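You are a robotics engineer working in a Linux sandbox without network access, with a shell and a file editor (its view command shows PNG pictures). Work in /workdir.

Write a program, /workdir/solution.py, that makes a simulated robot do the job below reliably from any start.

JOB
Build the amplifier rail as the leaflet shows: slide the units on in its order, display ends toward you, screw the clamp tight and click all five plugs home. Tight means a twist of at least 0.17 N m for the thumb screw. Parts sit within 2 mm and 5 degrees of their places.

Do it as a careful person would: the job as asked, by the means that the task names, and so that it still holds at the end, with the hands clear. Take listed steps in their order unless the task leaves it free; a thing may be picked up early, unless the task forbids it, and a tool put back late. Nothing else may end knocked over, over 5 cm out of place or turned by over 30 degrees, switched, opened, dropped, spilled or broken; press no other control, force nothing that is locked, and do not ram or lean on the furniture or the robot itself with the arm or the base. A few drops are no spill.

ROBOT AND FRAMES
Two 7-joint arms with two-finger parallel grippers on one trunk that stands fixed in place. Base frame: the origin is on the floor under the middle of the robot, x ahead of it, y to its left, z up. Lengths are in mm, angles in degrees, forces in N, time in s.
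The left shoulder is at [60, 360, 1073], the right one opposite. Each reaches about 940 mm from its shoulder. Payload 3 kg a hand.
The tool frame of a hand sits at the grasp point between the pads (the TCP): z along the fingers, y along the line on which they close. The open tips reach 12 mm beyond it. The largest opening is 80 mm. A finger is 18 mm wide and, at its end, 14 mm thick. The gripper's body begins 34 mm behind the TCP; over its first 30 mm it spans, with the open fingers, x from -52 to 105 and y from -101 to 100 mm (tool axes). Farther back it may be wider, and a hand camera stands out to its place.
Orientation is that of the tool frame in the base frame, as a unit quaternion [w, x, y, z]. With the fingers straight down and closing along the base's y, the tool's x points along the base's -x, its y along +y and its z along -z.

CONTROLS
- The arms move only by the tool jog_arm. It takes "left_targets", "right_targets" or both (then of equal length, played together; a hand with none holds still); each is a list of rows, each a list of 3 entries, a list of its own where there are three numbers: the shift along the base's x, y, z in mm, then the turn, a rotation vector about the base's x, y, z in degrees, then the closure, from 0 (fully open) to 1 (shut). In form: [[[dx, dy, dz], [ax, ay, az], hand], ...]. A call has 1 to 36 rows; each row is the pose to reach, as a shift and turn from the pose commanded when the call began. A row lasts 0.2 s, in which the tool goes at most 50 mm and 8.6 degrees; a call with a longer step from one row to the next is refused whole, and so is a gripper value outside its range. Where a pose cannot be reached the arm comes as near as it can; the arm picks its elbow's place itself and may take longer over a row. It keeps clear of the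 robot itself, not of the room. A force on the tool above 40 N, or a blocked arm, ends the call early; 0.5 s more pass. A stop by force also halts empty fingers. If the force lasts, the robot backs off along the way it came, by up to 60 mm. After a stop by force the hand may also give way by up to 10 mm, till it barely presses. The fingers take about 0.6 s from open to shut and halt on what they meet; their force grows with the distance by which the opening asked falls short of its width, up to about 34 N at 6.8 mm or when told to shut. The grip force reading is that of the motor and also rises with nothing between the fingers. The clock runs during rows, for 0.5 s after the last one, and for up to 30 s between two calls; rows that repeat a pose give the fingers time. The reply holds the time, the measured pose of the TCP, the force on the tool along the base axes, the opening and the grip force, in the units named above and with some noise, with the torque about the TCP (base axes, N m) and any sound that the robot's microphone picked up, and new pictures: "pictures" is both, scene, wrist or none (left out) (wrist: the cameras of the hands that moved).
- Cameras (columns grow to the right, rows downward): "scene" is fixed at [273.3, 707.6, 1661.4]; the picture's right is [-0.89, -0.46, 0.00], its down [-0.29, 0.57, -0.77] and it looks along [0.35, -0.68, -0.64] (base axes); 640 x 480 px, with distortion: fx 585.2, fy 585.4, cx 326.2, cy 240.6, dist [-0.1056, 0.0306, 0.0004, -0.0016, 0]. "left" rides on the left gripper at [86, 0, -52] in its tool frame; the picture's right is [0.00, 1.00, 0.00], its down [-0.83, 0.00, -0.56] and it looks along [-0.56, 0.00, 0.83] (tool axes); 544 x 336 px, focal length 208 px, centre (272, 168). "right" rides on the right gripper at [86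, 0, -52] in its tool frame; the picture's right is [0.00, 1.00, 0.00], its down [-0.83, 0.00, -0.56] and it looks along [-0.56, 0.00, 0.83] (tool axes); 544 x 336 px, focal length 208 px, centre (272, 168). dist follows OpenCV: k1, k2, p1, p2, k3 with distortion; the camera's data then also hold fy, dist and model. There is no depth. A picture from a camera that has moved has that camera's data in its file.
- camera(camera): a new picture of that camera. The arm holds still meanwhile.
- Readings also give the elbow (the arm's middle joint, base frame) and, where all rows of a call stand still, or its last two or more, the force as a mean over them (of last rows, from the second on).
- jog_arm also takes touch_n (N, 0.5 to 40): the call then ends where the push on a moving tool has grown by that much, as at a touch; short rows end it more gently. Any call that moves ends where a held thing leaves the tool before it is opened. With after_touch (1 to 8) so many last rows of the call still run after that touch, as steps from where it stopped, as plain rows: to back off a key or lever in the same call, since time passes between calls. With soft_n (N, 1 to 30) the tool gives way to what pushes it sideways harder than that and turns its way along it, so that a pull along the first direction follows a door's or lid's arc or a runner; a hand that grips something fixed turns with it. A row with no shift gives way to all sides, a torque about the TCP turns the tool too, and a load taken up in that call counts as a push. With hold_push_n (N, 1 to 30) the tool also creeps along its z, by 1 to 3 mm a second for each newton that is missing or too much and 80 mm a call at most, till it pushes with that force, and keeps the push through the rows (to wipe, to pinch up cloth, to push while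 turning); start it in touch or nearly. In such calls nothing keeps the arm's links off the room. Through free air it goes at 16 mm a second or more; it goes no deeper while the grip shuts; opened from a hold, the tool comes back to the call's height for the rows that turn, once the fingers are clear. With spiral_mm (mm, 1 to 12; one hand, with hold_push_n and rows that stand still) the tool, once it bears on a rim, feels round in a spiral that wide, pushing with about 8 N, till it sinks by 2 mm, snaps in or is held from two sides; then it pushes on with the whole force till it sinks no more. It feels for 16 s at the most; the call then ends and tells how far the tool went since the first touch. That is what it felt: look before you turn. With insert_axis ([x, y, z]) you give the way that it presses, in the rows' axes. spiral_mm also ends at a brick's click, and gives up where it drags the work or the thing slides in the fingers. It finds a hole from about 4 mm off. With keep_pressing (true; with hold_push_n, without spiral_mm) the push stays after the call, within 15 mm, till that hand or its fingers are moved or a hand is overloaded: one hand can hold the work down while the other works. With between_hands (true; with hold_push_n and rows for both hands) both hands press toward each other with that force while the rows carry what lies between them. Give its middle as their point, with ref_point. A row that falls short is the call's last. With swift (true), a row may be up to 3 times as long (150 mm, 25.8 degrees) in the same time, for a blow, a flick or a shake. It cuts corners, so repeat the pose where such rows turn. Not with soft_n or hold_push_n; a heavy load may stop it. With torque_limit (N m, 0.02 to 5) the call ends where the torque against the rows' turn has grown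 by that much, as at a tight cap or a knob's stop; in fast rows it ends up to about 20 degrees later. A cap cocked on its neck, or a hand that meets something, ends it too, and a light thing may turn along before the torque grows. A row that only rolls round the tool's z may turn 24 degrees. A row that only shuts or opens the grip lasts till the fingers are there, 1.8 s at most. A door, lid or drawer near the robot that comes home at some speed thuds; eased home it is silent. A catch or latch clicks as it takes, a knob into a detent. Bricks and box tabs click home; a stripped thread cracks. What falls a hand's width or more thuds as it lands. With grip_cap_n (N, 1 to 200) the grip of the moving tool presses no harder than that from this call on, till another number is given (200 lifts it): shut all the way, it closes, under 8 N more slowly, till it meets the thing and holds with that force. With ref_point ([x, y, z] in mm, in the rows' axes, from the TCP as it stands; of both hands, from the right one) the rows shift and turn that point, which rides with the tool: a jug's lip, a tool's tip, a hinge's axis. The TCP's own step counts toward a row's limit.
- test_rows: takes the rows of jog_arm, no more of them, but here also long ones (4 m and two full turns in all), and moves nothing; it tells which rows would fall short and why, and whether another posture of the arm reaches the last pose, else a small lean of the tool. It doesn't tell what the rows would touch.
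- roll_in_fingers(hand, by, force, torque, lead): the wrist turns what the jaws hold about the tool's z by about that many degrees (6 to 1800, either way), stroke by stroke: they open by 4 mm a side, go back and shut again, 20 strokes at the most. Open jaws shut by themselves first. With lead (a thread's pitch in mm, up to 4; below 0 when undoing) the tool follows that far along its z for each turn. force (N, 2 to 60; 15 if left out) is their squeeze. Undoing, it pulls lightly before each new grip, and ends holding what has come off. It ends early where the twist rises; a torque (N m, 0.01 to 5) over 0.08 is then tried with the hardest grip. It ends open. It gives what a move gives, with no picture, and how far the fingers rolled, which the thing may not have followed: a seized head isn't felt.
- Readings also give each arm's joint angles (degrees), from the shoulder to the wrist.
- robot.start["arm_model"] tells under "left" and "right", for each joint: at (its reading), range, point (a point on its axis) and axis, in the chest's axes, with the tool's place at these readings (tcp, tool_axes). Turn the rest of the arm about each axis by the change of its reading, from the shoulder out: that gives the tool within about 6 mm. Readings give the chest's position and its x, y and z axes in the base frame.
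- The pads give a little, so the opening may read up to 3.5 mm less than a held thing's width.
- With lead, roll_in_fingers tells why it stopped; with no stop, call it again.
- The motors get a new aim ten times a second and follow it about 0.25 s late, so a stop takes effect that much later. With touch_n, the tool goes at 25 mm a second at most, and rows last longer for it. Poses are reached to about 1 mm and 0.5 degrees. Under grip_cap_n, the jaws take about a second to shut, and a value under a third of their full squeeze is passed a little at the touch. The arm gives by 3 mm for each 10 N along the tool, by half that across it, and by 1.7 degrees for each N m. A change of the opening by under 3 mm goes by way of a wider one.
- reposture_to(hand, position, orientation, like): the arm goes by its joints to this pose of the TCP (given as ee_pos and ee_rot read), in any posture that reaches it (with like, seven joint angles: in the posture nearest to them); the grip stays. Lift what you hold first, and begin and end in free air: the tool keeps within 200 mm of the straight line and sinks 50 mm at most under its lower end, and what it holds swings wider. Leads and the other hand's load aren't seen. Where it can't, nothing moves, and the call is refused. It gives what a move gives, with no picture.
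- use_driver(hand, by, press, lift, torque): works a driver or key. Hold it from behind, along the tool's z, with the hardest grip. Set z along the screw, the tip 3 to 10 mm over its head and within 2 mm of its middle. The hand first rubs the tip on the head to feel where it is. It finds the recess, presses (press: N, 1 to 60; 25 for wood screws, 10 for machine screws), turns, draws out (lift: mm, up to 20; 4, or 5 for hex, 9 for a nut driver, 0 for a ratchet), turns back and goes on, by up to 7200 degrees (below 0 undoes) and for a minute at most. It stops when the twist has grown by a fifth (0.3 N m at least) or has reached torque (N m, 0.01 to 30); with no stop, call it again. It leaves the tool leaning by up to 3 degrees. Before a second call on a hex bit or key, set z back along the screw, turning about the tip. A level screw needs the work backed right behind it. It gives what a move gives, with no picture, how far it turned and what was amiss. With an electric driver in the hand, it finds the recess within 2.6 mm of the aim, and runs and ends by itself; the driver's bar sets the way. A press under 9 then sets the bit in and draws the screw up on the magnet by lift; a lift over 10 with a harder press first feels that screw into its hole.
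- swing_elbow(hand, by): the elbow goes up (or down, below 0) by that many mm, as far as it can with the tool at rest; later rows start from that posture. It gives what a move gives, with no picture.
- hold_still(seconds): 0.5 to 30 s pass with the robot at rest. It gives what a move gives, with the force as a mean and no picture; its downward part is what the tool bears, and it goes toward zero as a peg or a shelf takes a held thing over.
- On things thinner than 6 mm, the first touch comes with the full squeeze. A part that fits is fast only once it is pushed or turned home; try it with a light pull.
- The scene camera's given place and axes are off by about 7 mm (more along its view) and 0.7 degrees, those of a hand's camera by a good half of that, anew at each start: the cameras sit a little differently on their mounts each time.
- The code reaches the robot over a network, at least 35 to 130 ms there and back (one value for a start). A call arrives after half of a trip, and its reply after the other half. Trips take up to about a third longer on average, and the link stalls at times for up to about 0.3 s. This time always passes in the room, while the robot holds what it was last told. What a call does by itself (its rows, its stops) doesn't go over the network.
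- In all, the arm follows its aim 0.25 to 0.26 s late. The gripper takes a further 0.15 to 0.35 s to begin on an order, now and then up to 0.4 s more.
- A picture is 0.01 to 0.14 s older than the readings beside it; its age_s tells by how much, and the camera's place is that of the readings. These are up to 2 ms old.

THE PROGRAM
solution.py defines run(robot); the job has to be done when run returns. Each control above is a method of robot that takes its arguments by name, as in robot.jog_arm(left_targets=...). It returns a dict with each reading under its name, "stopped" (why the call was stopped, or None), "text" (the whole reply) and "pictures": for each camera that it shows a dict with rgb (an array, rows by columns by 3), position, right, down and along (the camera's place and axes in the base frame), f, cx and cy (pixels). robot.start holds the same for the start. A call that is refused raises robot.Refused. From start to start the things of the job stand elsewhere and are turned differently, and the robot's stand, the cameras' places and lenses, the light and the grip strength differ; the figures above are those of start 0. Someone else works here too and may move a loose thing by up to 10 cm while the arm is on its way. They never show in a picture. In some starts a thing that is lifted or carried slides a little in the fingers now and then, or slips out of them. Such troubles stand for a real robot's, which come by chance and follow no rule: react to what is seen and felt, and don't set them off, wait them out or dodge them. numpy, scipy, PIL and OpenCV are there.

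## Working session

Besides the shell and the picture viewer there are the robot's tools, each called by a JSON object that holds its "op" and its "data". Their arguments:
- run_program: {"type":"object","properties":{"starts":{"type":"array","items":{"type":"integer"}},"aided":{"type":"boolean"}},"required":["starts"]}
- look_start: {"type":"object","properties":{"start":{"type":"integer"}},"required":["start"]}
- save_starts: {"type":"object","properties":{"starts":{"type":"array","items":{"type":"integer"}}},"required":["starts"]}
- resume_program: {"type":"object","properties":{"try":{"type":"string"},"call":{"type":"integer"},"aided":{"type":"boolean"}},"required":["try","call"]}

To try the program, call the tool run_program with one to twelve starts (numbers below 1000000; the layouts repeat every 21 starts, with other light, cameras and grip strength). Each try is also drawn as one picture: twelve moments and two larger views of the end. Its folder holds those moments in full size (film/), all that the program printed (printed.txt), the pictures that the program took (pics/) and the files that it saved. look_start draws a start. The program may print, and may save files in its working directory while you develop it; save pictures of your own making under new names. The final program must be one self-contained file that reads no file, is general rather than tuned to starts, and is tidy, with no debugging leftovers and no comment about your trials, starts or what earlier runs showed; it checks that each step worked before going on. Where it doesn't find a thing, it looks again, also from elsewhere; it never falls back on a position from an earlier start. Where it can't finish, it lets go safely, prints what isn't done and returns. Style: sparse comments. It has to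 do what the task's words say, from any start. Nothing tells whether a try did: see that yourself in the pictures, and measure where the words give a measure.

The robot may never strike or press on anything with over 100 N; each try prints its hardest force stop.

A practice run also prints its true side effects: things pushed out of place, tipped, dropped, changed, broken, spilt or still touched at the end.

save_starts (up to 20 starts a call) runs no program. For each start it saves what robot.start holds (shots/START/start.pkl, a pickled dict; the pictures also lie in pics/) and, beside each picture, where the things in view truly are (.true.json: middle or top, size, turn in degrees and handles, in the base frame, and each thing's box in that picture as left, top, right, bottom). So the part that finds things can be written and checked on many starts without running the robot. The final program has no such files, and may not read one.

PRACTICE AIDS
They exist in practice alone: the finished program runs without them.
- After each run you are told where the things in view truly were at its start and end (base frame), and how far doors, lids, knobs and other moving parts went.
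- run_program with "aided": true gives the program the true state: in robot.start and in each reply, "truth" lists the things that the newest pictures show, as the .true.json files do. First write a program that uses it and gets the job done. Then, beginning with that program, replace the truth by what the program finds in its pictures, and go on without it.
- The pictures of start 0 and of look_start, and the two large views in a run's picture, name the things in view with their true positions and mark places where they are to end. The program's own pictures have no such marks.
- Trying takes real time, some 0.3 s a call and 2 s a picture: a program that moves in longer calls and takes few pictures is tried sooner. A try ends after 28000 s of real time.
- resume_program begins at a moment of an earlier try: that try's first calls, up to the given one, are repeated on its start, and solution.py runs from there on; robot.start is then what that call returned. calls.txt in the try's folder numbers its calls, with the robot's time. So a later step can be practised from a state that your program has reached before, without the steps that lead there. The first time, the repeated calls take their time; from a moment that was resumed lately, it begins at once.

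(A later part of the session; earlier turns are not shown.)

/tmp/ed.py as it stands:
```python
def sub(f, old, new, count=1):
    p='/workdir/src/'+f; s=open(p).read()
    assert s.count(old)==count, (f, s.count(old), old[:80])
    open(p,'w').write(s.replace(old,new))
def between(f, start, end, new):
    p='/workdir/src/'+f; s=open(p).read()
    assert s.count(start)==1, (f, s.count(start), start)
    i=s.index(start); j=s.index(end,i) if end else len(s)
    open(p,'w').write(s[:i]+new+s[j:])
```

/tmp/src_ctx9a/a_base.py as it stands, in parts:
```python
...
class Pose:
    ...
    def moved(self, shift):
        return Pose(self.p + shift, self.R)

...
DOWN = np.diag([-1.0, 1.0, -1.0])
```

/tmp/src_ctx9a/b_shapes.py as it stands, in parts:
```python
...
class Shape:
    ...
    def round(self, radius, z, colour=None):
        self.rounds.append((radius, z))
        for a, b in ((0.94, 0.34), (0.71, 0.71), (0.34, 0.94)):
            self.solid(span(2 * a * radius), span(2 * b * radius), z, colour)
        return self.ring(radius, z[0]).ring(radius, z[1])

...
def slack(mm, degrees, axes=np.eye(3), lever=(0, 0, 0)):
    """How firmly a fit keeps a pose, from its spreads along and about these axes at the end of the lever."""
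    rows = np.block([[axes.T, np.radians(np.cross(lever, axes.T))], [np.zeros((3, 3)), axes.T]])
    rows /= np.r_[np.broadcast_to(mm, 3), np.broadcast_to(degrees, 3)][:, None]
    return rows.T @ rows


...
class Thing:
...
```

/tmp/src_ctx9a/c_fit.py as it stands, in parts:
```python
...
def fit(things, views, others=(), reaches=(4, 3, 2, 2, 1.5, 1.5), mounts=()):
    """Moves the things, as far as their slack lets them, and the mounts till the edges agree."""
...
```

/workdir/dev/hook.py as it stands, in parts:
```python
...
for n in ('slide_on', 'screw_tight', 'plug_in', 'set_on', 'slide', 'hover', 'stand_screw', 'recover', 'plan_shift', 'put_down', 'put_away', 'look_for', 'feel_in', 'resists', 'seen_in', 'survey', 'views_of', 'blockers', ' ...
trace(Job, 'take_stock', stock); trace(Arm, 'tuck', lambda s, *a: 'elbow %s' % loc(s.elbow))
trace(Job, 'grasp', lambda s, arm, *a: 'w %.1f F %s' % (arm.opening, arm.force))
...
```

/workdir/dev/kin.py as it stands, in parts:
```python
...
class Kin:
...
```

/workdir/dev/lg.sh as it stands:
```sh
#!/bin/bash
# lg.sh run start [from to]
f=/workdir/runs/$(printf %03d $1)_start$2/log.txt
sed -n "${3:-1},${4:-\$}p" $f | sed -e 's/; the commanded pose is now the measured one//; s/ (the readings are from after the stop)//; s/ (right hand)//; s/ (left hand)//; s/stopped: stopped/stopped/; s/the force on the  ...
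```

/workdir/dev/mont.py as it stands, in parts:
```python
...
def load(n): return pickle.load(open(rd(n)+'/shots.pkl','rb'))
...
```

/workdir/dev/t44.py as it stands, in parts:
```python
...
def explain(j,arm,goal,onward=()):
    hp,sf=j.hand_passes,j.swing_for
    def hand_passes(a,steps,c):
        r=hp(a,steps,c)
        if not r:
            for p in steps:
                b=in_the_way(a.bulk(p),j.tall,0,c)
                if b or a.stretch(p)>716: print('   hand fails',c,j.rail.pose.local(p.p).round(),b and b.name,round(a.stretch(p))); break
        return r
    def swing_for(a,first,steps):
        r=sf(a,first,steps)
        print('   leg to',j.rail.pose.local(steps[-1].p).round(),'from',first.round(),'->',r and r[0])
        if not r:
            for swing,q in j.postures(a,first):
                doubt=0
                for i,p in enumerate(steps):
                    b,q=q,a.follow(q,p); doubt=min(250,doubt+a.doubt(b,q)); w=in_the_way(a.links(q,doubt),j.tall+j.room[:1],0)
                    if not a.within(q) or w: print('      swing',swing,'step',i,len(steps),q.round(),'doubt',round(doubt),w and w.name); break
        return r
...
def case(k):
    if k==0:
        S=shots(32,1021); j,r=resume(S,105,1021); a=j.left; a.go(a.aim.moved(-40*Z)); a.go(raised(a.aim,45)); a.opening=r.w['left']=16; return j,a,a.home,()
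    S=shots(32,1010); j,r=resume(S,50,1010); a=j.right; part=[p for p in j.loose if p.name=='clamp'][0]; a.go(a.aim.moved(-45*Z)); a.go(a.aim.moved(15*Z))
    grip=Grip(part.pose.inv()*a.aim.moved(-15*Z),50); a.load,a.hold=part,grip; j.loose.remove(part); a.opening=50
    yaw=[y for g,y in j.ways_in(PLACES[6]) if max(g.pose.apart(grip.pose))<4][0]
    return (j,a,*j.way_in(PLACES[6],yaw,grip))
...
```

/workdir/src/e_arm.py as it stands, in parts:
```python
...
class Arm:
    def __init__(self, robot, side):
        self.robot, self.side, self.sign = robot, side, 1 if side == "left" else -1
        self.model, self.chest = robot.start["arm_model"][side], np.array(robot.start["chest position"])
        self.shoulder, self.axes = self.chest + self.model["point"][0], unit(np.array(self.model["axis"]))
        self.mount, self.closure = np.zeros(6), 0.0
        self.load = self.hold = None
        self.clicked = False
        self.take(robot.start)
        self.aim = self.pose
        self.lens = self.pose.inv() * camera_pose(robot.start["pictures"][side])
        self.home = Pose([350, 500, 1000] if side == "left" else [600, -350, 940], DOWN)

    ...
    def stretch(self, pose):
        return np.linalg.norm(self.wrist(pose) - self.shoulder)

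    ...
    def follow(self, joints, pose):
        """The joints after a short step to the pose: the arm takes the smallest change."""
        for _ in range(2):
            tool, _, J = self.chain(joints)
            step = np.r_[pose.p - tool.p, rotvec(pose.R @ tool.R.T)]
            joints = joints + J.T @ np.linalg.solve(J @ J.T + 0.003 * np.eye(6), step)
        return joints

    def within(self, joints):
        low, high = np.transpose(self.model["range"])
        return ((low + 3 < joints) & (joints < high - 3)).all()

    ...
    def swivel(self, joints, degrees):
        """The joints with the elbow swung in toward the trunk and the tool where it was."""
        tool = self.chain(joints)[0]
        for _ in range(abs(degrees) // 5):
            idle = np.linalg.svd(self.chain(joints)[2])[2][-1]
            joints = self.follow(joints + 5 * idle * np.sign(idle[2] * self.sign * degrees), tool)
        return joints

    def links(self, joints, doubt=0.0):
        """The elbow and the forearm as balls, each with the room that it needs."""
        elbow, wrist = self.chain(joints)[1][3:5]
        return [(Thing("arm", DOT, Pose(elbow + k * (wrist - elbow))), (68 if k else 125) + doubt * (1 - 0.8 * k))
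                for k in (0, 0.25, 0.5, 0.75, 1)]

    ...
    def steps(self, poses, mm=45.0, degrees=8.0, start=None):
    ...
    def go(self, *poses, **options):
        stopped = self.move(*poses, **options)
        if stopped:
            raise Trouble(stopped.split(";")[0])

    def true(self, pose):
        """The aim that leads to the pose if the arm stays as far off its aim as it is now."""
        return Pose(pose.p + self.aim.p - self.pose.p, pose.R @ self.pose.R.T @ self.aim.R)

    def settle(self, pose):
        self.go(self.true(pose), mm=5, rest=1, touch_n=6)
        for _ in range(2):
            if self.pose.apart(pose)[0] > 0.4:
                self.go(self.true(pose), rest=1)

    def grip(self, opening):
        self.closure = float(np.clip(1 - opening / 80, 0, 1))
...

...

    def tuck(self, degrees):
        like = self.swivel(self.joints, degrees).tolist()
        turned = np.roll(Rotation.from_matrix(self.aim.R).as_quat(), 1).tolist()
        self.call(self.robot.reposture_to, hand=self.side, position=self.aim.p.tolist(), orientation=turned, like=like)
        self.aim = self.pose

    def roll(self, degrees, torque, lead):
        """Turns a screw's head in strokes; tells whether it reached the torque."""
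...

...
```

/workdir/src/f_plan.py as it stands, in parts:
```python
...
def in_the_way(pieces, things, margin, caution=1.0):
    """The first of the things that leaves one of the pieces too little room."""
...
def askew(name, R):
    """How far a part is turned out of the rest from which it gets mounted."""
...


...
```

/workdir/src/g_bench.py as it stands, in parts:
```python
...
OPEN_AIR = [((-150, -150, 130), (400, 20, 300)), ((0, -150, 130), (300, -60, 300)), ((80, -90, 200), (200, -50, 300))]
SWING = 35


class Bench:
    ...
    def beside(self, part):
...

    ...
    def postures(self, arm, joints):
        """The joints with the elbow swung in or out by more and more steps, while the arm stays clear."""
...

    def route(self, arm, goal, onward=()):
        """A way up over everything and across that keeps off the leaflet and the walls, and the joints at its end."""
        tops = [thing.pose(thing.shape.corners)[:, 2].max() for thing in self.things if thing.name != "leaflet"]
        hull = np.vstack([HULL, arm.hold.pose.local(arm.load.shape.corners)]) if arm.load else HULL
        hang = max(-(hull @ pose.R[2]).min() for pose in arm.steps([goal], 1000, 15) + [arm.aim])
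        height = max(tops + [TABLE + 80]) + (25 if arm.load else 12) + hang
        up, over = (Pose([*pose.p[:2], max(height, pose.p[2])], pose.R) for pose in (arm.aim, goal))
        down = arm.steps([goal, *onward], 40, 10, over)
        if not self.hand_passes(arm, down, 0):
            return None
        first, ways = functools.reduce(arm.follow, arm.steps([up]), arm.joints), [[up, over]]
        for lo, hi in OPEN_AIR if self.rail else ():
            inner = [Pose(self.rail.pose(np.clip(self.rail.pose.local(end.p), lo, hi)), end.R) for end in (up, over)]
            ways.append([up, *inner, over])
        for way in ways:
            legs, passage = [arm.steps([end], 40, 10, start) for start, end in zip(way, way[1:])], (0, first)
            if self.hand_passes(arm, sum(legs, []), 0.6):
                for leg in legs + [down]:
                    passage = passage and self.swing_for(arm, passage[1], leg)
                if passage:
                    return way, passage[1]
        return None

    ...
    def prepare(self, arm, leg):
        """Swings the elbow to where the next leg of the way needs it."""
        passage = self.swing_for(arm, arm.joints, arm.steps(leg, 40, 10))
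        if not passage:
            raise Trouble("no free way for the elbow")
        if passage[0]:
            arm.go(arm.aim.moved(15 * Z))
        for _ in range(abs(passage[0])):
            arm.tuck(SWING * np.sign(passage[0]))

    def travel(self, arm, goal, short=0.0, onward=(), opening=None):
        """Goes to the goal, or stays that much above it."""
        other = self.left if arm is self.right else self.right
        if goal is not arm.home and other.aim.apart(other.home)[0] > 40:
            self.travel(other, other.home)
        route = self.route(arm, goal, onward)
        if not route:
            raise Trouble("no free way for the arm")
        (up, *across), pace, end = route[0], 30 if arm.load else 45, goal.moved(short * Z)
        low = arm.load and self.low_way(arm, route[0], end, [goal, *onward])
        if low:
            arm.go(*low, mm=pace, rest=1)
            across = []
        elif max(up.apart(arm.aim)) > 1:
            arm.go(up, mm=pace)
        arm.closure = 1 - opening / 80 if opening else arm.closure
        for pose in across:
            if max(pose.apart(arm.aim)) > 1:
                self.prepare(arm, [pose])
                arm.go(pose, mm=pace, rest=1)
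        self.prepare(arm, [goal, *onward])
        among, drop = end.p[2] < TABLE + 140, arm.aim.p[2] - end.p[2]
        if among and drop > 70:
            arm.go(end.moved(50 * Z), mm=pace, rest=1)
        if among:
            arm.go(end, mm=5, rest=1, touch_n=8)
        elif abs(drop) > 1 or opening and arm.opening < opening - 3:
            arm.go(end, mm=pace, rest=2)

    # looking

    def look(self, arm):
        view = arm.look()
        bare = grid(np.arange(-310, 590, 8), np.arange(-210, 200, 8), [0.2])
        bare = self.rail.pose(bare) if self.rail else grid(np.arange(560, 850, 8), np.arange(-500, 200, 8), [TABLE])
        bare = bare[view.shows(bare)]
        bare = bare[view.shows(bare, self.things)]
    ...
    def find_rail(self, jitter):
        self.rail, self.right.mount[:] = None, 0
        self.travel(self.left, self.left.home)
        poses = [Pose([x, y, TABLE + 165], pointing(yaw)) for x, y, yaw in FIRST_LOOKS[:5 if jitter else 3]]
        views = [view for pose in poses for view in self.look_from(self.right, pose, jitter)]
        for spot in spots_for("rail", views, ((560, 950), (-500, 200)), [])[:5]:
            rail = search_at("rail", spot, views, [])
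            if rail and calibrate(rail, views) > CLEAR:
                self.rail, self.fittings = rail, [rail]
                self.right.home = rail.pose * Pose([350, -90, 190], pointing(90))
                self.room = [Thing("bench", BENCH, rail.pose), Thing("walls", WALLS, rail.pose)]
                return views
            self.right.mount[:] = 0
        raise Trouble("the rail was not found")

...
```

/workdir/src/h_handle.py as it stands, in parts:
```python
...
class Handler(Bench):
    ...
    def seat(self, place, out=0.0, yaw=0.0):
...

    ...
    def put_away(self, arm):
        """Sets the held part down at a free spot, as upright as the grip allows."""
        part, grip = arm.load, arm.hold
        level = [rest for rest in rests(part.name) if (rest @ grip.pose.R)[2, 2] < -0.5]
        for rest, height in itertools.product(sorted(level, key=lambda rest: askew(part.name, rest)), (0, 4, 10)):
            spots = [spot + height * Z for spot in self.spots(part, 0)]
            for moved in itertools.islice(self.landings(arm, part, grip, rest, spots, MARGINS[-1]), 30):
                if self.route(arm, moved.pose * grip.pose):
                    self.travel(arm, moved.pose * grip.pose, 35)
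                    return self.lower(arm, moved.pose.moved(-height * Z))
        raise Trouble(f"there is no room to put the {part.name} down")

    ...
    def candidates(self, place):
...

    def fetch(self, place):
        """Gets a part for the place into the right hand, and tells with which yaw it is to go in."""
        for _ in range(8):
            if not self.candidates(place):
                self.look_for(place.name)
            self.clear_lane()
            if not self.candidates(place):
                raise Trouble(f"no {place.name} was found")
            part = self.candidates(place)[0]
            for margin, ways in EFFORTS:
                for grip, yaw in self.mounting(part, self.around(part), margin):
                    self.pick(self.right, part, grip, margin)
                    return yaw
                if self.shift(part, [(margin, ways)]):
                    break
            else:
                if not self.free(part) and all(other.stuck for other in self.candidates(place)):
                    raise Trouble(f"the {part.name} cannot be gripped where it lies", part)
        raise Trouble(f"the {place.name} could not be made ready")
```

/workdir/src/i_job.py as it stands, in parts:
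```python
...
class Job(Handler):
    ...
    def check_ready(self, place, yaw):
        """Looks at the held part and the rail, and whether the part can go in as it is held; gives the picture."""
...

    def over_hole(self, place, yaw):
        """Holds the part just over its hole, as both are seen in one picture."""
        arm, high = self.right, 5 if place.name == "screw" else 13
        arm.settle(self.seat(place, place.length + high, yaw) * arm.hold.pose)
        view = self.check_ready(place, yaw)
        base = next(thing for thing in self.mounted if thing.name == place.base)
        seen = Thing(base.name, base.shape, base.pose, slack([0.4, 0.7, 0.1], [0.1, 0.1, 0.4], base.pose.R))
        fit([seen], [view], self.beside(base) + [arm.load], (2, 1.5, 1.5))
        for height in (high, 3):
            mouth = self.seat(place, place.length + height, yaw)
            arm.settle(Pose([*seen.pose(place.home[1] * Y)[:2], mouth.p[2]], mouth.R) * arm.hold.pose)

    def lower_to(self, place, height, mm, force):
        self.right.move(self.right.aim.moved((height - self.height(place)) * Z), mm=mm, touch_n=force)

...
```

View /workdir/start0/pics/000_scene.png

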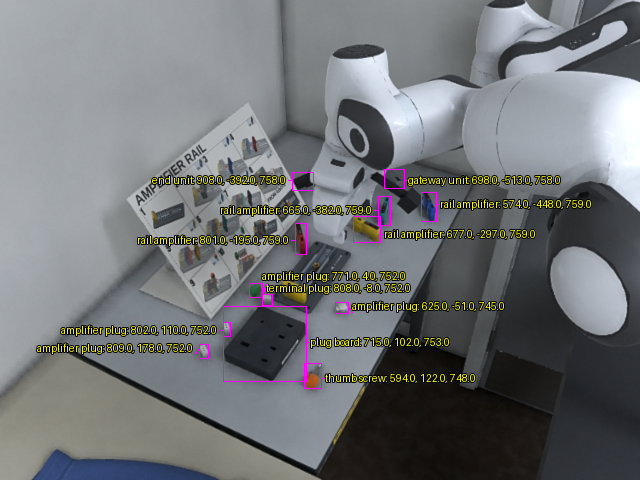

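```bash
cd /workdir; ls runs/032_start1003/film; python - <<'E'
import json,glob
for n in (0,5,13):
    for f in glob.glob(f'/workdir/shots/{n}/**/*scene*.true.json',recursive=True):
        t=json.load(open(f)); t=t if isinstance(t,list) else t.get('things',t)
        print(n,sorted(set(x['name'] for x in t)))
E
```

```text
00_0s.png
01_37s.png
02_64s.png
03_141s.png
04_207s.png
05_290s.png
06_359s.png
07_504s.png
08_793s.png
09_1030s.png
10_1143s.png
11_1311s.png
0 ['amplifier plug', 'end clamp', 'end unit', 'gateway unit', 'plug board', 'rail amplifier', 'terminal plug', 'thumb screw']
5 ['amplifier plug', 'amplifier rail leaflet', 'end clamp', 'end unit', 'gateway unit', 'plug board', 'rail amplifier', 'terminal plug', 'thumb screw']
13 ['amplifier plug', 'end clamp', 'end unit', 'gateway unit', 'plug board', 'rail amplifier', 'terminal plug', 'thumb screw']
```

View /workdir/runs/032_start1003/film.png

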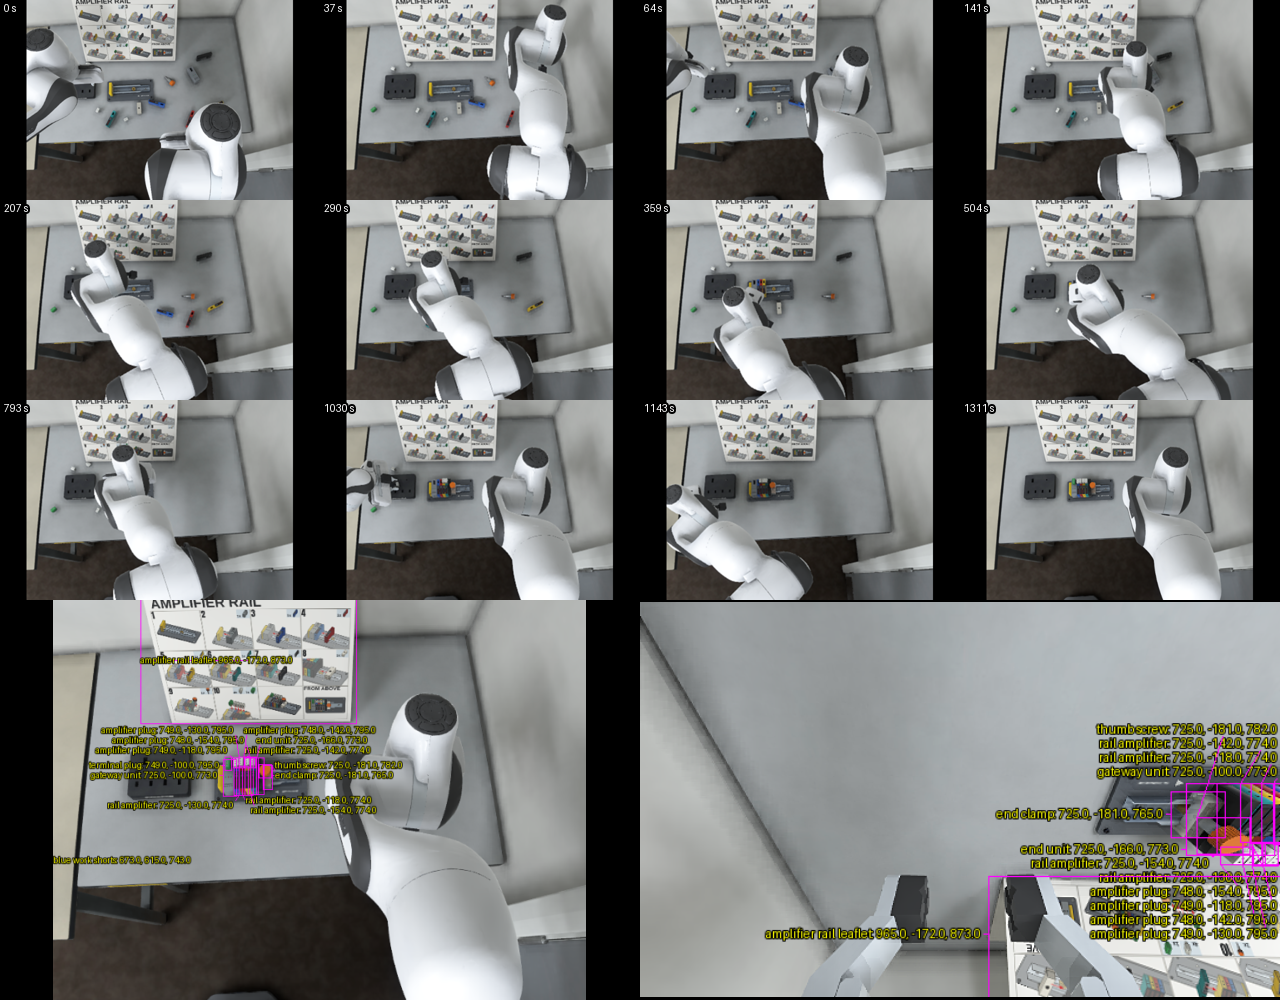

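```bash
cd /workdir/dev; export OMP_NUM_THREADS=1 OPENBLAS_NUM_THREADS=1; cat > t47.py <<'E'
from kin import *
for n in (0,3,13):
  for home in ([350,500,1000],[550,500,1000],[600,520,980],[620,500,1000],[650,480,1000]):
    r=Kin(n); j=Job(r); a=j.left; q0=a.joints.round(); a.go(Pose(home,DOWN)); print(n,home,q0,a.joints.round(),a.elbow.round(),round(a.stretch(a.aim)))
E
python t47.py; grep -c . /workdir/runs/032_start1021/log.txt; grep -h "ELBOW left" /workdir/runs/03[012]_*/log.txt | wc -l;  grep -h "ELBOW left" /workdir/runs/03[012]_*/log.txt | cut -c1-200 | head -20
```

```text
0 [350, 500, 1000] [ 28.  12.   6. 105.  -1.  64.  34.] [ -2. -39. -25. 163. -19.  55. -11.] [ -83.  389. 1365.] 270
0 [550, 500, 1000] [ 28.  12.   6. 105.  -1.  64.  34.] [  3.  -2. -19. 131.  -1.  50. -15.] [ 131.  383. 1391.] 442
0 [600, 520, 980] [ 28.  12.   6. 105.  -1.  64.  34.] [  0.   9. -17. 122.   4.  50. -19.] [ 188.  384. 1373.] 489
0 [620, 500, 1000] [ 28.  12.   6. 105.  -1.  64.  34.] [  1.  10. -16. 118.   3.  53. -16.] [ 192.  380. 1371.] 507
0 [650, 480, 1000] [ 28.  12.   6. 105.  -1.  64.  34.] [  1.  14. -14. 112.   4.  55. -14.] [ 213.  376. 1361.] 531
3 [350, 500, 1000] [29. 24.  6. 82. -3. 75. 36.] [ -3. -39. -25. 163. -19.  55. -11.] [ -83.  387. 1366.] 270
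3 [550, 500, 1000] [29. 24.  6. 82. -3. 75. 36.] [  2.  -1. -18. 131.  -1.  50. -16.] [ 131.  383. 1391.] 442
3 [600, 520, 980] [29. 24.  6. 82. -3. 75. 36.] [ -1.   9. -15. 122.   3.  50. -19.] [ 187.  385. 1373.] 489
3 [620, 500, 1000] [29. 24.  6. 82. -3. 75. 36.] [ -1.  10. -14. 118.   3.  53. -16.] [ 191.  381. 1371.] 507
3 [650, 480, 1000] [29. 24.  6. 82. -3. 75. 36.] [ -0.  14. -12. 112.   3.  55. -14.] [ 213.  378. 1361.] 531
13 [350, 500, 1000] [ 35. -13.   7. 134.   2.  59.  41.] [  4. -41. -32. 163. -24.  56.  -7.] [ -92.  413. 1357.] 270
13 [550, 500, 1000] [ 35. -13.   7. 134.   2.  59.  41.] [ 13.  -2. -29. 131.  -1.  50. -15.] [ 131.  384. 1391.] 442
13 [600, 520, 980] [ 35. -13.   7. 134.   2.  59.  41.] [ 10.  10. -27. 122.   6.  50. -21.] [ 190.  375. 1372.] 489
13 [620, 500, 1000] [ 35. -13.   7. 134.   2.  59.  41.] [ 10.  10. -25. 117.   5.  53. -18.] [ 194.  371. 1371.] 507
13 [650, 480, 1000] [ 35. -13.   7. 134.   2.  59.  41.] [ 10.  14. -22. 112.   7.  55. -16.] [ 215.  365. 1360.] 531
645
8
   999      ELBOW left predicted [  17.  193. 1350.] is [  30.5  174.7 1339.3] [-59. -43.  35. 163.  28.  58. -48.] [-64. -45.  40. 162.  32.  59. -51.]
  1094      ELBOW left predicted [ 321.  216. 1208.] is [ 309.5  184.5 1184.3] [ 36.  52. -27.  78.  26.  55.  52.] [ 46.  59. -43.  77.  42.  61.  45.]
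   245      ELBOW left predicted [-113.  485. 1320.] is [-125.   532.1 1284.1] [-161.   50.  133.  161.  -38.   64.    4.] [-152.   58.  126.  161.  -47.   70.   11.]
  1152      ELBOW left predicted [ 201.  189. 1313.] is [ 293.   383.5 1298.4] [ 64.  31. -41. 114.  28.  46.   6.] [-21.  36.  51. 112. -36.  50.  48.]
  1169      ELBOW left predicted [-118.  510. 1302.] is [-121.   545.3 1274. ] [-156.   54.  129.  161.  -43.   67.    8.] [-150.   60.  125.  160.  -48.   72.   13.]
   973      ELBOW left predicted [   8.  206. 1356.] is [  25.7  185.8 1346.7] [ 124.   41. -148.  163.   25.   57.  -45.] [ 118.   44. -142.  162.   30.   59.  -49.]
   249      ELBOW left predicted [ 326.  172. 1093.] is [ 339.7  193.3 1110.3] [  44.   75.  -38.   54.   55.   28. -201.] [  36.   69.  -20.   57.   30.   23. -191.]
  1346      ELBOW left predicted [ 298.  382. 1295.] is [ 310.5  394.7 1284.8] [ 158.  -38. -124.  115.  -41.   50.   68.] [ 155.  -41. -120.  114.  -46.   53.   71.]
```

```bash
cd /workdir; ls shots; python - <<'E'
import glob,json,cv2,numpy as np
ims=[]
names={}
for n in range(21):
    f=glob.glob(f'/workdir/shots/{n}/**/*scene*.png',recursive=True)
    if not f: continue
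    im=cv2.resize(cv2.imread(f[0]),(256,192),interpolation=cv2.INTER_AREA); cv2.putText(im,str(n),(4,16),0,.6,(0,255,255),2); ims.append(im)
    for g in glob.glob(f'/workdir/shots/{n}/**/*.true.json',recursive=True):
        t=json.load(open(g)); t=t if isinstance(t,list) else t.get('things',t)
        for x in t: names.setdefault(x['name'],set()).add(n)
print({k:len(v) for k,v in names.items()})
while len(ims)%5: ims.append(ims[0]*0)
cv2.imwrite('v/a.png',np.vstack([np.hstack(ims[i:i+5]) for i in range(0,len(ims),5)]))
E
```

```text
0
1
10
11
12
13
14
15
16
17
18
19
2
3
4
5
6
7
8
9
{'gateway unit': 20, 'rail amplifier': 20, 'end unit': 20, 'end clamp': 20, 'terminal plug': 20, 'amplifier plug': 20, 'thumb screw': 20, 'plug board': 19, 'blue work shorts': 1, 'amplifier rail leaflet': 2, 'door': 1}
```

View /workdir/v/a.png

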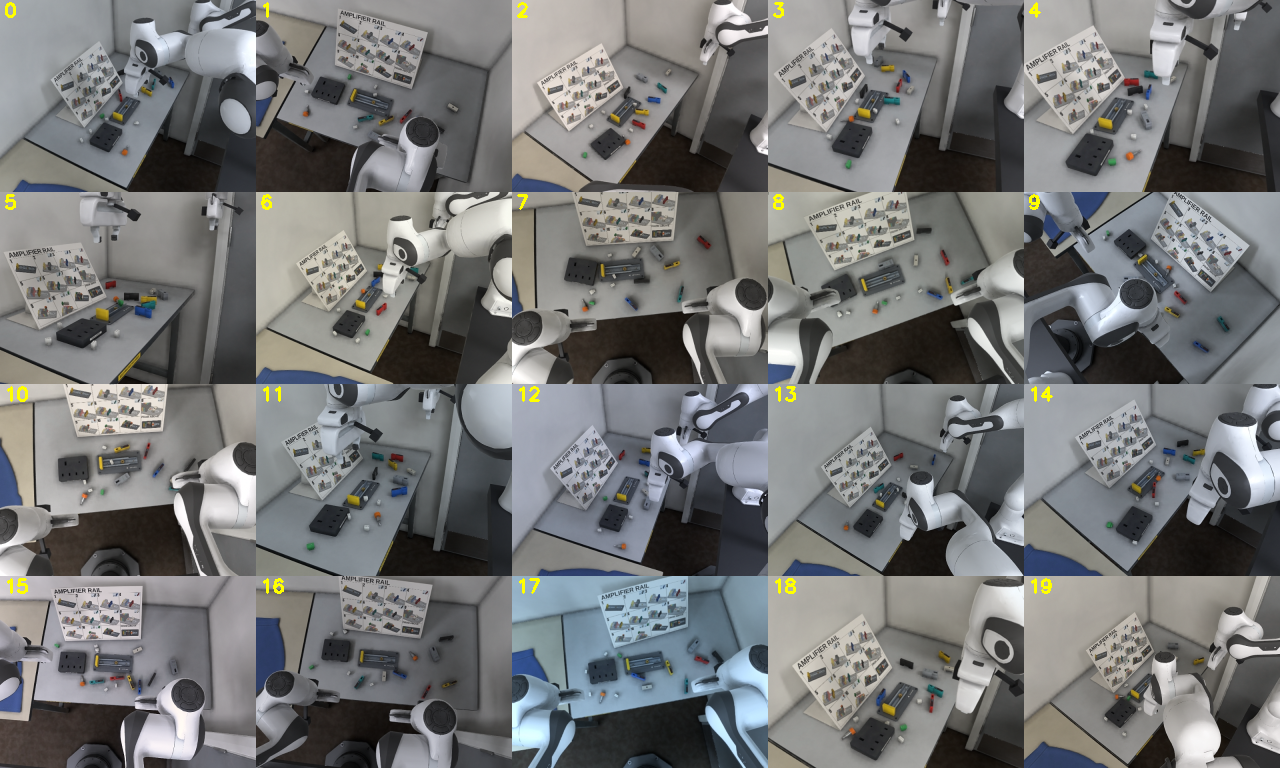

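```bash
cd /workdir/dev; export OMP_NUM_THREADS=1 OPENBLAS_NUM_THREADS=1; cp -r ../src /tmp/src_ctx9b; cat > e1.py <<'E'
from ed import *
sub('e_arm.py','''Pose([350, 500, 1000] if side''','''Pose([650, 560, 1000] if side''')
sub('e_arm.py','''    def tuck(self, degrees):
        like = self.swivel(self.joints, degrees).tolist()
        turned = np.roll(Rotation.from_matrix(self.aim.R).as_quat(), 1).tolist()
''','''    def reposture(self, joints):
        """Takes the posture nearest to these joints that leaves the tool where it is."""
        turned, like = np.roll(Rotation.from_matrix(self.aim.R).as_quat(), 1).tolist(), list(map(float, joints))
''')
sub('g_bench.py','''SWING = 35
''','''SWING, UNWOUND = 35, (15, 18, 0, 105, 0, 57, 15)
''')
between('g_bench.py','    def swing_for(','    def hand_passes(','''    def swing_for(self, arm, first, steps, tight=False):
        """How often the elbow has to be swung in for the arm to pass the steps, and the joints after them.

        A tight passage may leave less room, and may leave it to the arm to get past a joint's limit.
        """
        things = self.tall + self.room[:1]
        for swing, joints in self.postures(arm, first):
            doubt = 0
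            for pose in steps:
                before, joints = joints, arm.follow(joints, pose)
                doubt = min(250, doubt + arm.doubt(before, joints) + 30 * (not arm.within(joints)))
                if not (tight or arm.within(joints)) or in_the_way(arm.links(joints, doubt), things, -15 * tight):
                    break
            else:
                return swing, joints
        return None

''')
sub('g_bench.py','def route(self, arm, goal, onward=()):','def route(self, arm, goal, onward=(), tight=False):')
sub('g_bench.py','passage and self.swing_for(arm, passage[1], leg)','passage and self.swing_for(arm, passage[1], leg, tight)')
sub('g_bench.py','''        passage = self.swing_for(arm, arm.joints, arm.steps(leg, 40, 10))
''','''        steps = arm.steps(leg, 40, 10)
        passage = self.swing_for(arm, arm.joints, steps) or self.swing_for(arm, arm.joints, steps, tight=True)
''')
sub('g_bench.py','arm.tuck(SWING * np.sign(passage[0]))','arm.reposture(arm.swivel(arm.joints, SWING * np.sign(passage[0])))')
sub('g_bench.py','''            self.travel(other, other.home)
        route = self.route(arm, goal, onward)
''','''            self.park(other)
        route = self.route(arm, goal, onward) or self.route(arm, goal, onward, tight=True)
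''')
sub('g_bench.py','''            arm.go(end, mm=pace, rest=2)

''','''            arm.go(end, mm=pace, rest=2)

    def park(self, arm):
        self.travel(arm, arm.home)
        if arm is self.left and abs(arm.joints[2]) > 30:
            with contextlib.suppress(Trouble):
                arm.reposture(UNWOUND)

''')
sub('g_bench.py','self.travel(self.left, self.left.home)','self.park(self.left)')
sub('h_handle.py','''        for rest, height in itertools.product(sorted(level, key=lambda rest: askew(part.name, rest)), (0, 4, 10)):
''','''        level.sort(key=lambda rest: askew(part.name, rest))
        for tight, rest, height in itertools.product((False, True), level, (0, 4, 10)):
''')
sub('h_handle.py','''                if self.route(arm, moved.pose * grip.pose):
''','''                if self.route(arm, moved.pose * grip.pose, tight=tight):
''')
sub('h_handle.py','''        for _ in range(8):
            if not self.candidates(place):
''','''        for _ in range(8):
            for arm in (self.left, self.right):
                if not self.route(arm, arm.home) and self.route(arm, arm.home, tight=True):
                    self.park(arm)
            if not self.candidates(place):
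''')
between('i_job.py','    def over_hole(','    def lower_to(','''    def over_hole(self, place, yaw):
        """Holds the part just over its hole, as both are seen in one picture; a plug comes down wide of the last."""
        arm, (high, wide) = self.right, (5, 0) if place.name == "screw" else (13, -1.5)
        arm.settle(self.seat(place, place.length + high, yaw) * arm.hold.pose)
        view = self.check_ready(place, yaw)
        base = next(thing for thing in self.mounted if thing.name == place.base)
        seen = Thing(base.name, base.shape, base.pose, slack([0.4, 0.7, 0.1], [0.1, 0.1, 0.4], base.pose.R))
        fit([seen], [view], self.beside(base) + [arm.load], (2, 1.5, 1.5))
        for height, aside in ((high, wide), (3, wide), (3, 0)):
            mouth = self.seat(place, place.length + height, yaw)
            arm.settle(Pose([*seen.pose([aside, place.home[1], 0])[:2], mouth.p[2]], mouth.R) * arm.hold.pose)

''')
E
python e1.py; sed -i "s/trace(Arm, 'tuck', lambda s, \*a: 'elbow %s' % loc(s.elbow))/trace(Arm, 'reposture', lambda s, *a: 'elbow %s %s' % (loc(s.elbow), s.joints.round()))/" hook.py; cd ..; ./build.sh dev/hook.py; cd dev; cat > t48.py <<'E'
from t44 import *
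for k in (0,1):
    j,a,goal,onward=case(k); print(a.joints.round(),bool(j.route(a,goal,onward)),bool(j.route(a,goal,onward,True)))
    if k==0: j.park(a); print(a.joints.round(),a.pose.p)
r=Kin(0); j=Job(r); a=j.left; a.go(a.home); print(a.joints.round(), a.swivel(a.joints,15).round(), a.swivel(a.joints,-15).round())
E
python t48.py; W=200 ./lg.sh 32 1005 | grep -n -i "screw" | head -60
```

```text
2132 solution.py
[ 161.  -72. -112.  121. -126.  100.  -46.] True True
[ -8.  17. -12. 109.   4.  54. -22.] [643.33499574 556.71710814 987.86241616]
[  -6.   50.  -10.   90.   11.   42. -201.] True True
[ -4.  17. -16. 107.   6.  56. -23.] [-13.  17.  -6. 107.   2.  56. -20.] [  6.  19. -27. 107.  10.  57. -25.]
17: screw@[-172.5 82. 8.8] yaw-112 tilt79 q0.62/0.63
256: 630 screw_tight screw in the clamp
257: 630 stand_screw screw in the clamp
258: 630 plan_shift screw@[-172.9 81.7 8.8] yaw-112 tilt79 q0.62/0.63 3
259: 630 plan_shift screw@[-172.9 81.7 8.8] yaw-112 tilt79 q0.62/0.63 1.5
260: 630 plan_shift screw@[-172.9 81.7 8.8] yaw-112 tilt79 q0.62/0.63 1.5
262: 630 hover left screw@[-172.9 81.7 8.8] yaw-112 tilt79 q0.62/0.63 grip[-14.9 -0.8 33.1] z[0.77 0.31 -0.56] w37 rough 1.5
264: 644 seen screw@[-171.9 82.5 8.8] yaw-113 tilt79 q0.45/0.60
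265: 644 = [screw@[-171.9 82.5 8.8] yaw-113 tilt79 q0.45/0.60, view] 1s
266: 644 grasp left screw@[-171.9 82.5 8.8] yaw-113 tilt79 q0.62/0.63 grip[-14.9 -0.8 33.1] z[0.77 0.31 -0.56] w37 rough
288: screw@[-161.5 91.5 8.8] yaw-128 tilt79 q0.62/0.59 missing [] mounts [-2.8 1.05 0.94 -0.35 0.21 0.16] [0.07 1.36 -7.7 -0.24 0.47 -0.58] 3s
289: 668 screw_tight screw in the clamp
290: 668 stand_screw screw in the clamp
291: 668 plan_shift screw@[-161.5 91.5 8.8] yaw-128 tilt79 q0.62/0.59 3
292: 668 plan_shift screw@[-161.5 91.5 8.8] yaw-128 tilt79 q0.62/0.59 1.5
293: 668 plan_shift screw@[-161.5 91.5 8.8] yaw-128 tilt79 q0.62/0.59 1.5
295: 668 hover left screw@[-161.5 91.5 8.8] yaw-128 tilt79 q0.62/0.59 grip[-14.9 -0.7 33.1] z[0.77 0.27 -0.59] w36 rough 1.5
297: 681 seen screw@[-160.6 91.4 8.8] yaw-129 tilt79 q0.38/0.62
298: 681 = [screw@[-160.6 91.4 8.8] yaw-129 tilt79 q0.38/0.62, view] 0s
299: 681 grasp left screw@[-160.6 91.4 8.8] yaw-129 tilt79 q0.62/0.59 grip[-14.9 -0.7 33.1] z[0.77 0.27 -0.59] w36 rough
321: screw@[-152. 95.9 7.4] yaw-143 tilt78 q0.69/0.67 missing [] mounts [-2.8 1.05 0.94 -0.35 0.21 0.16] [0.07 1.36 -7.7 -0.24 0.47 -0.58] 2s
322: 708 screw_tight screw in the clamp
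323: 708 stand_screw screw in the clamp
324: 708 plan_shift screw@[-152. 95.9 7.4] yaw-143 tilt78 q0.69/0.67 3
325: 708 plan_shift screw@[-152. 95.9 7.4] yaw-143 tilt78 q0.69/0.67 1.5
326: 708 plan_shift screw@[-152. 95.9 7.4] yaw-143 tilt78 q0.69/0.67 1.5
328: 708 hover left screw@[-152. 95.9 7.4] yaw-143 tilt78 q0.69/0.67 grip[-14.7 -0.6 33.3] z[0.76 0.23 -0.61] w34 rough 1.5
330: 720 seen screw@[-151. 95.4 8.1] yaw-143 tilt77 q0.42/0.67
331: 720 = [screw@[-151. 95.4 8.1] yaw-143 tilt77 q0.42/0.67, view] 1s
332: 720 grasp left screw@[-151. 95.4 8.1] yaw-143 tilt77 q0.69/0.67 grip[-14.7 -0.6 33.3] z[0.76 0.23 -0.61] w34 rough
354: screw@[-144.1 98.5 8.8] yaw-154 tilt79 q0.70/0.58 missing [] mounts [-2.8 1.05 0.94 -0.35 0.21 0.16] [0.07 1.36 -7.7 -0.24 0.47 -0.58] 1s
355: 748 screw_tight screw in the clamp
356: 748 stand_screw screw in the clamp
357: 748 plan_shift screw@[-144.1 98.5 8.8] yaw-154 tilt79 q0.70/0.58 3
359: 748 hover left screw@[-144.1 98.5 8.8] yaw-154 tilt79 q0.70/0.58 grip[-9.2 0. 56.5] z[0.69 -0. -0.72] w24 3
361: 756 seen screw@[-143.2 98.1 8.8] yaw-154 tilt79 q0.56/0.76
362: 756 = [screw@[-143.2 98.1 8.8] yaw-154 tilt79 q0.56/0.76, view] 1s
363: 756 grasp left screw@[-143.2 98.1 8.8] yaw-154 tilt79 q0.70/0.58 grip[-9.2 0. 56.5] z[0.69 -0. -0.72] w24
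367: 773 = view screw@[106. -151.3 32.3] yaw-140 tilt75 q0.70/0.58 grip[-8.6 0.3 55.8] z[0.64 0. -0.77] w24 w 22.5 0s
368: 773 !! the screw has turned in the fingers
369: 773 !! the screw has turned in the fingers
370: 773 !! the screw has turned in the fingers
371: 773 recover the screw has turned in the fingers
400: screw@[104.7 -149.9 8.8] yaw-160 tilt79 q0.00/0.00 missing [] mounts [-2.8 1.05 0.94 -0.35 0.21 0.16] [0.07 1.36 -7.7 -0.24 0.47 -0.58] 1s
401: 845 screw_tight screw in the clamp
402: 845 stand_screw screw in the clamp
403: 845 hover right screw@[104.7 -149.9 8.8] yaw-160 tilt79 q0.00/0.00 grip[-3.4 0. 51.7] z[0.56 0. -0.83] w23 3
409: 862 seen screw@[105.9 -146.5 8.8] yaw-165 tilt79 q0.61/0.59
410: 862 !! the screw is not where it was
411: 862 !! the screw is not where it was
412: 862 !! the screw is not where it was
413: 862 recover the screw is not where it was
430: screw@[103.8 -147.6 8.8] yaw-159 tilt79 q0.59/0.66 missing [] mounts [-2.8 1.05 0.94 -0.35 0.21 0.16] [0.07 1.36 -7.7 -0.24 0.47 -0.58] 1s
431: 873 screw_tight screw in the clamp
432: 873 stand_screw screw in the clamp
433: 873 hover right screw@[103.8 -147.6 8.8] yaw-159 tilt79 q0.59/0.66 grip[-3.4 0. 51.7] z[0.56 0. -0.83] w23 3
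437: 887 seen screw@[105.5 -147.1 8.8] yaw-164 tilt79 q0.57/0.54
438: 887 = [screw@[105.5 -147.1 8.8] yaw-164 tilt79 q0.57/0.54, view] 1s
439: 887 grasp right screw@[105.5 -147.1 8.8] yaw-164 tilt79 q0.59/0.66 grip[-3.4 0. 51.7] z[0.56 0. -0.83] w23
444: 907 = view screw@[93.9 -0.5 84.9] yaw-90 tilt1 q0.59/0.59 grip[-2.8 0.8 51.9] z[0.57 0. -0.82] w23 w 22.7 1s
```

```bash
cd /workdir/dev; export OMP_NUM_THREADS=1 OPENBLAS_NUM_THREADS=1; python - <<'E'
from ed import *
sub('g_bench.py','(15, 18, 0, 105, 0, 57, 15)','(-18, 17, 0, 107, 0, 56, -18)')
E
cd ..; ./build.sh dev/hook.py; cd dev; W=200 ./lg.sh 32 1005 258 292 | grep -v "@.*tilt0" | cut -c1-170; W=200 ./lg.sh 32 102 | grep -n -A8 "hover left screw" | head -30; cat dv.py | head -20
```

```text
2132 solution.py
 589 pic 49
 598 = None w 49.6 F [-0.5 0.1 -0.3] 0s
 604 pic 50
 604 = view clamp@[145.7 -0.7 47.3] yaw90 tilt1 q0.80/0.84 grip[-5.2 -0.7 18.1] z[0.02 -0. -1.] w50 w 49.6 0s
 604 = None [774.8 -87.31 740.] -89.99 0s
 604 set_on clamp on the rail 180
 610 > r [151.6 1.8 37.] load [146.3 0.9 19.] F [-0.7 1.1 -0.8] w 49.6 elbow 239.2 | stopped in row 8: touch
 612 pic 51
 612 = None [775.1 -87.31 740.] -90.03 0s
 618 > r [150.8 0.7 33.] load [145.6 -0. 14.9] F [0.2 -0.1 -0.1] w 49.6 elbow 236.8 | stopped in row 12: touch
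 619 slide clamp on the rail
 627 > r [98.2 0.6 32.9] load [93.1 -0.4 14.8] F [-2. -0.3 0.] w 49.6 elbow 217.9 | stopped in row 22: touch
 630 confirm clamp on the rail
 630 pic 52
 630 = None [774.72 -87.31 740.] -90.09 0s
 630 seen_in clamp on the rail [view]
 630 = 0.0 0s
 630 screw_tight screw in the clamp
 630 stand_screw screw in the clamp
 630 plan_shift screw@[-172.9 81.7 8.8] yaw-112 tilt79 q0.62/0.63 3
 630 plan_shift screw@[-172.9 81.7 8.8] yaw-112 tilt79 q0.62/0.63 1.5
 630 plan_shift screw@[-172.9 81.7 8.8] yaw-112 tilt79 q0.62/0.63 1.5
 630 = [left, grip[-14.9 -0.8 33.1] z[0.77 0.31 -0.56] w37 rough, pose[86.7 -128.3 3.1]] 0s
 630 hover left screw@[-172.9 81.7 8.8] yaw-112 tilt79 q0.62/0.63 grip[-14.9 -0.8 33.1] z[0.77 0.31 -0.56] w37 rough 1.5
 644 pic 53
242: 646 hover left screw@[-172.3 82. 8.8] yaw-113 tilt79 q0.63/0.57 grip[-14.9 -0.8 33.1] z[0.77 0.3 -0.56] w37 rough 1.5
243- 660 pic 49
244- 660 seen screw@[-172.5 82.3 8.8] yaw-113 tilt79 q0.39/0.65
245- 660 = [screw@[-172.5 82.3 8.8] yaw-113 tilt79 q0.39/0.65, view] 1s
246- 660 grasp left screw@[-172.5 82.3 8.8] yaw-113 tilt79 q0.63/0.57 grip[-14.9 -0.8 33.1] z[0.77 0.3 -0.56] w37 rough
247- 670 = None w 9.5 F [0.9 -0.1 3.3] 0s
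248- 671 put_down left pose[-204.6 -135.8 3.1]
249- 681 > l [-179. -149.6 24.6] load [-203.8 -135.2 3.4] F [-0.4 -0.4 0.] w 9.4 elbow -194.6 | stopped in row 8: touch
250- 684 views_of [625.74 91.1 748.8]
import glob,pickle,sys,json
sys.path.insert(0,'/workdir')
from mont import mont,load,rd
import truthlib
for f in sorted(glob.glob('/workdir/src/[a-z]_*.py')): exec(compile(open(f).read(),f,'exec'))
RAIL,BOARD=SHAPES['rail'],SHAPES['board']
def mkview(s,mount):
    tool=Pose(s['tcp'],s['R']); w=s['hands'][s['hand']][2] if 'hands' in s else 80
    return View(s,mount,tool,w)
def draw(view,things,others=(),z=4,pad=14,gain=1.3,box=None):
    U=[edge_points(t,view,list(others)+list(things)) for t in things]
    uv=np.vstack([u[1] for u in U])
    if not len(uv): return np.zeros((10,10,3),np.uint8)
    lo=np.maximum(uv.min(0)-pad,0).astype(int); hi=np.minimum(uv.max(0)+pad,view.size).astype(int)
    if box is not None: lo,hi=np.array(box[:2]),np.array(box[2:])
    im=(255*(view.rgb[lo[1]:hi[1],lo[0]:hi[0],::-1]/255)**(1/gain)).astype(np.uint8)
    im=cv2.resize(im,None,fx=z,fy=z,interpolation=cv2.INTER_CUBIC)
    for p in uv: cv2.circle(im,tuple(np.round(((p-lo+.5)*z-.5)*16).astype(int)),10,(255,0,255),-1,cv2.LINE_AA,4)
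    return cv2.rotate(im,cv2.ROTATE_180)
def shapefit(make,par,items,fixed=(),reaches=(3,2,1.5,1.5,1,1),others=()):
```

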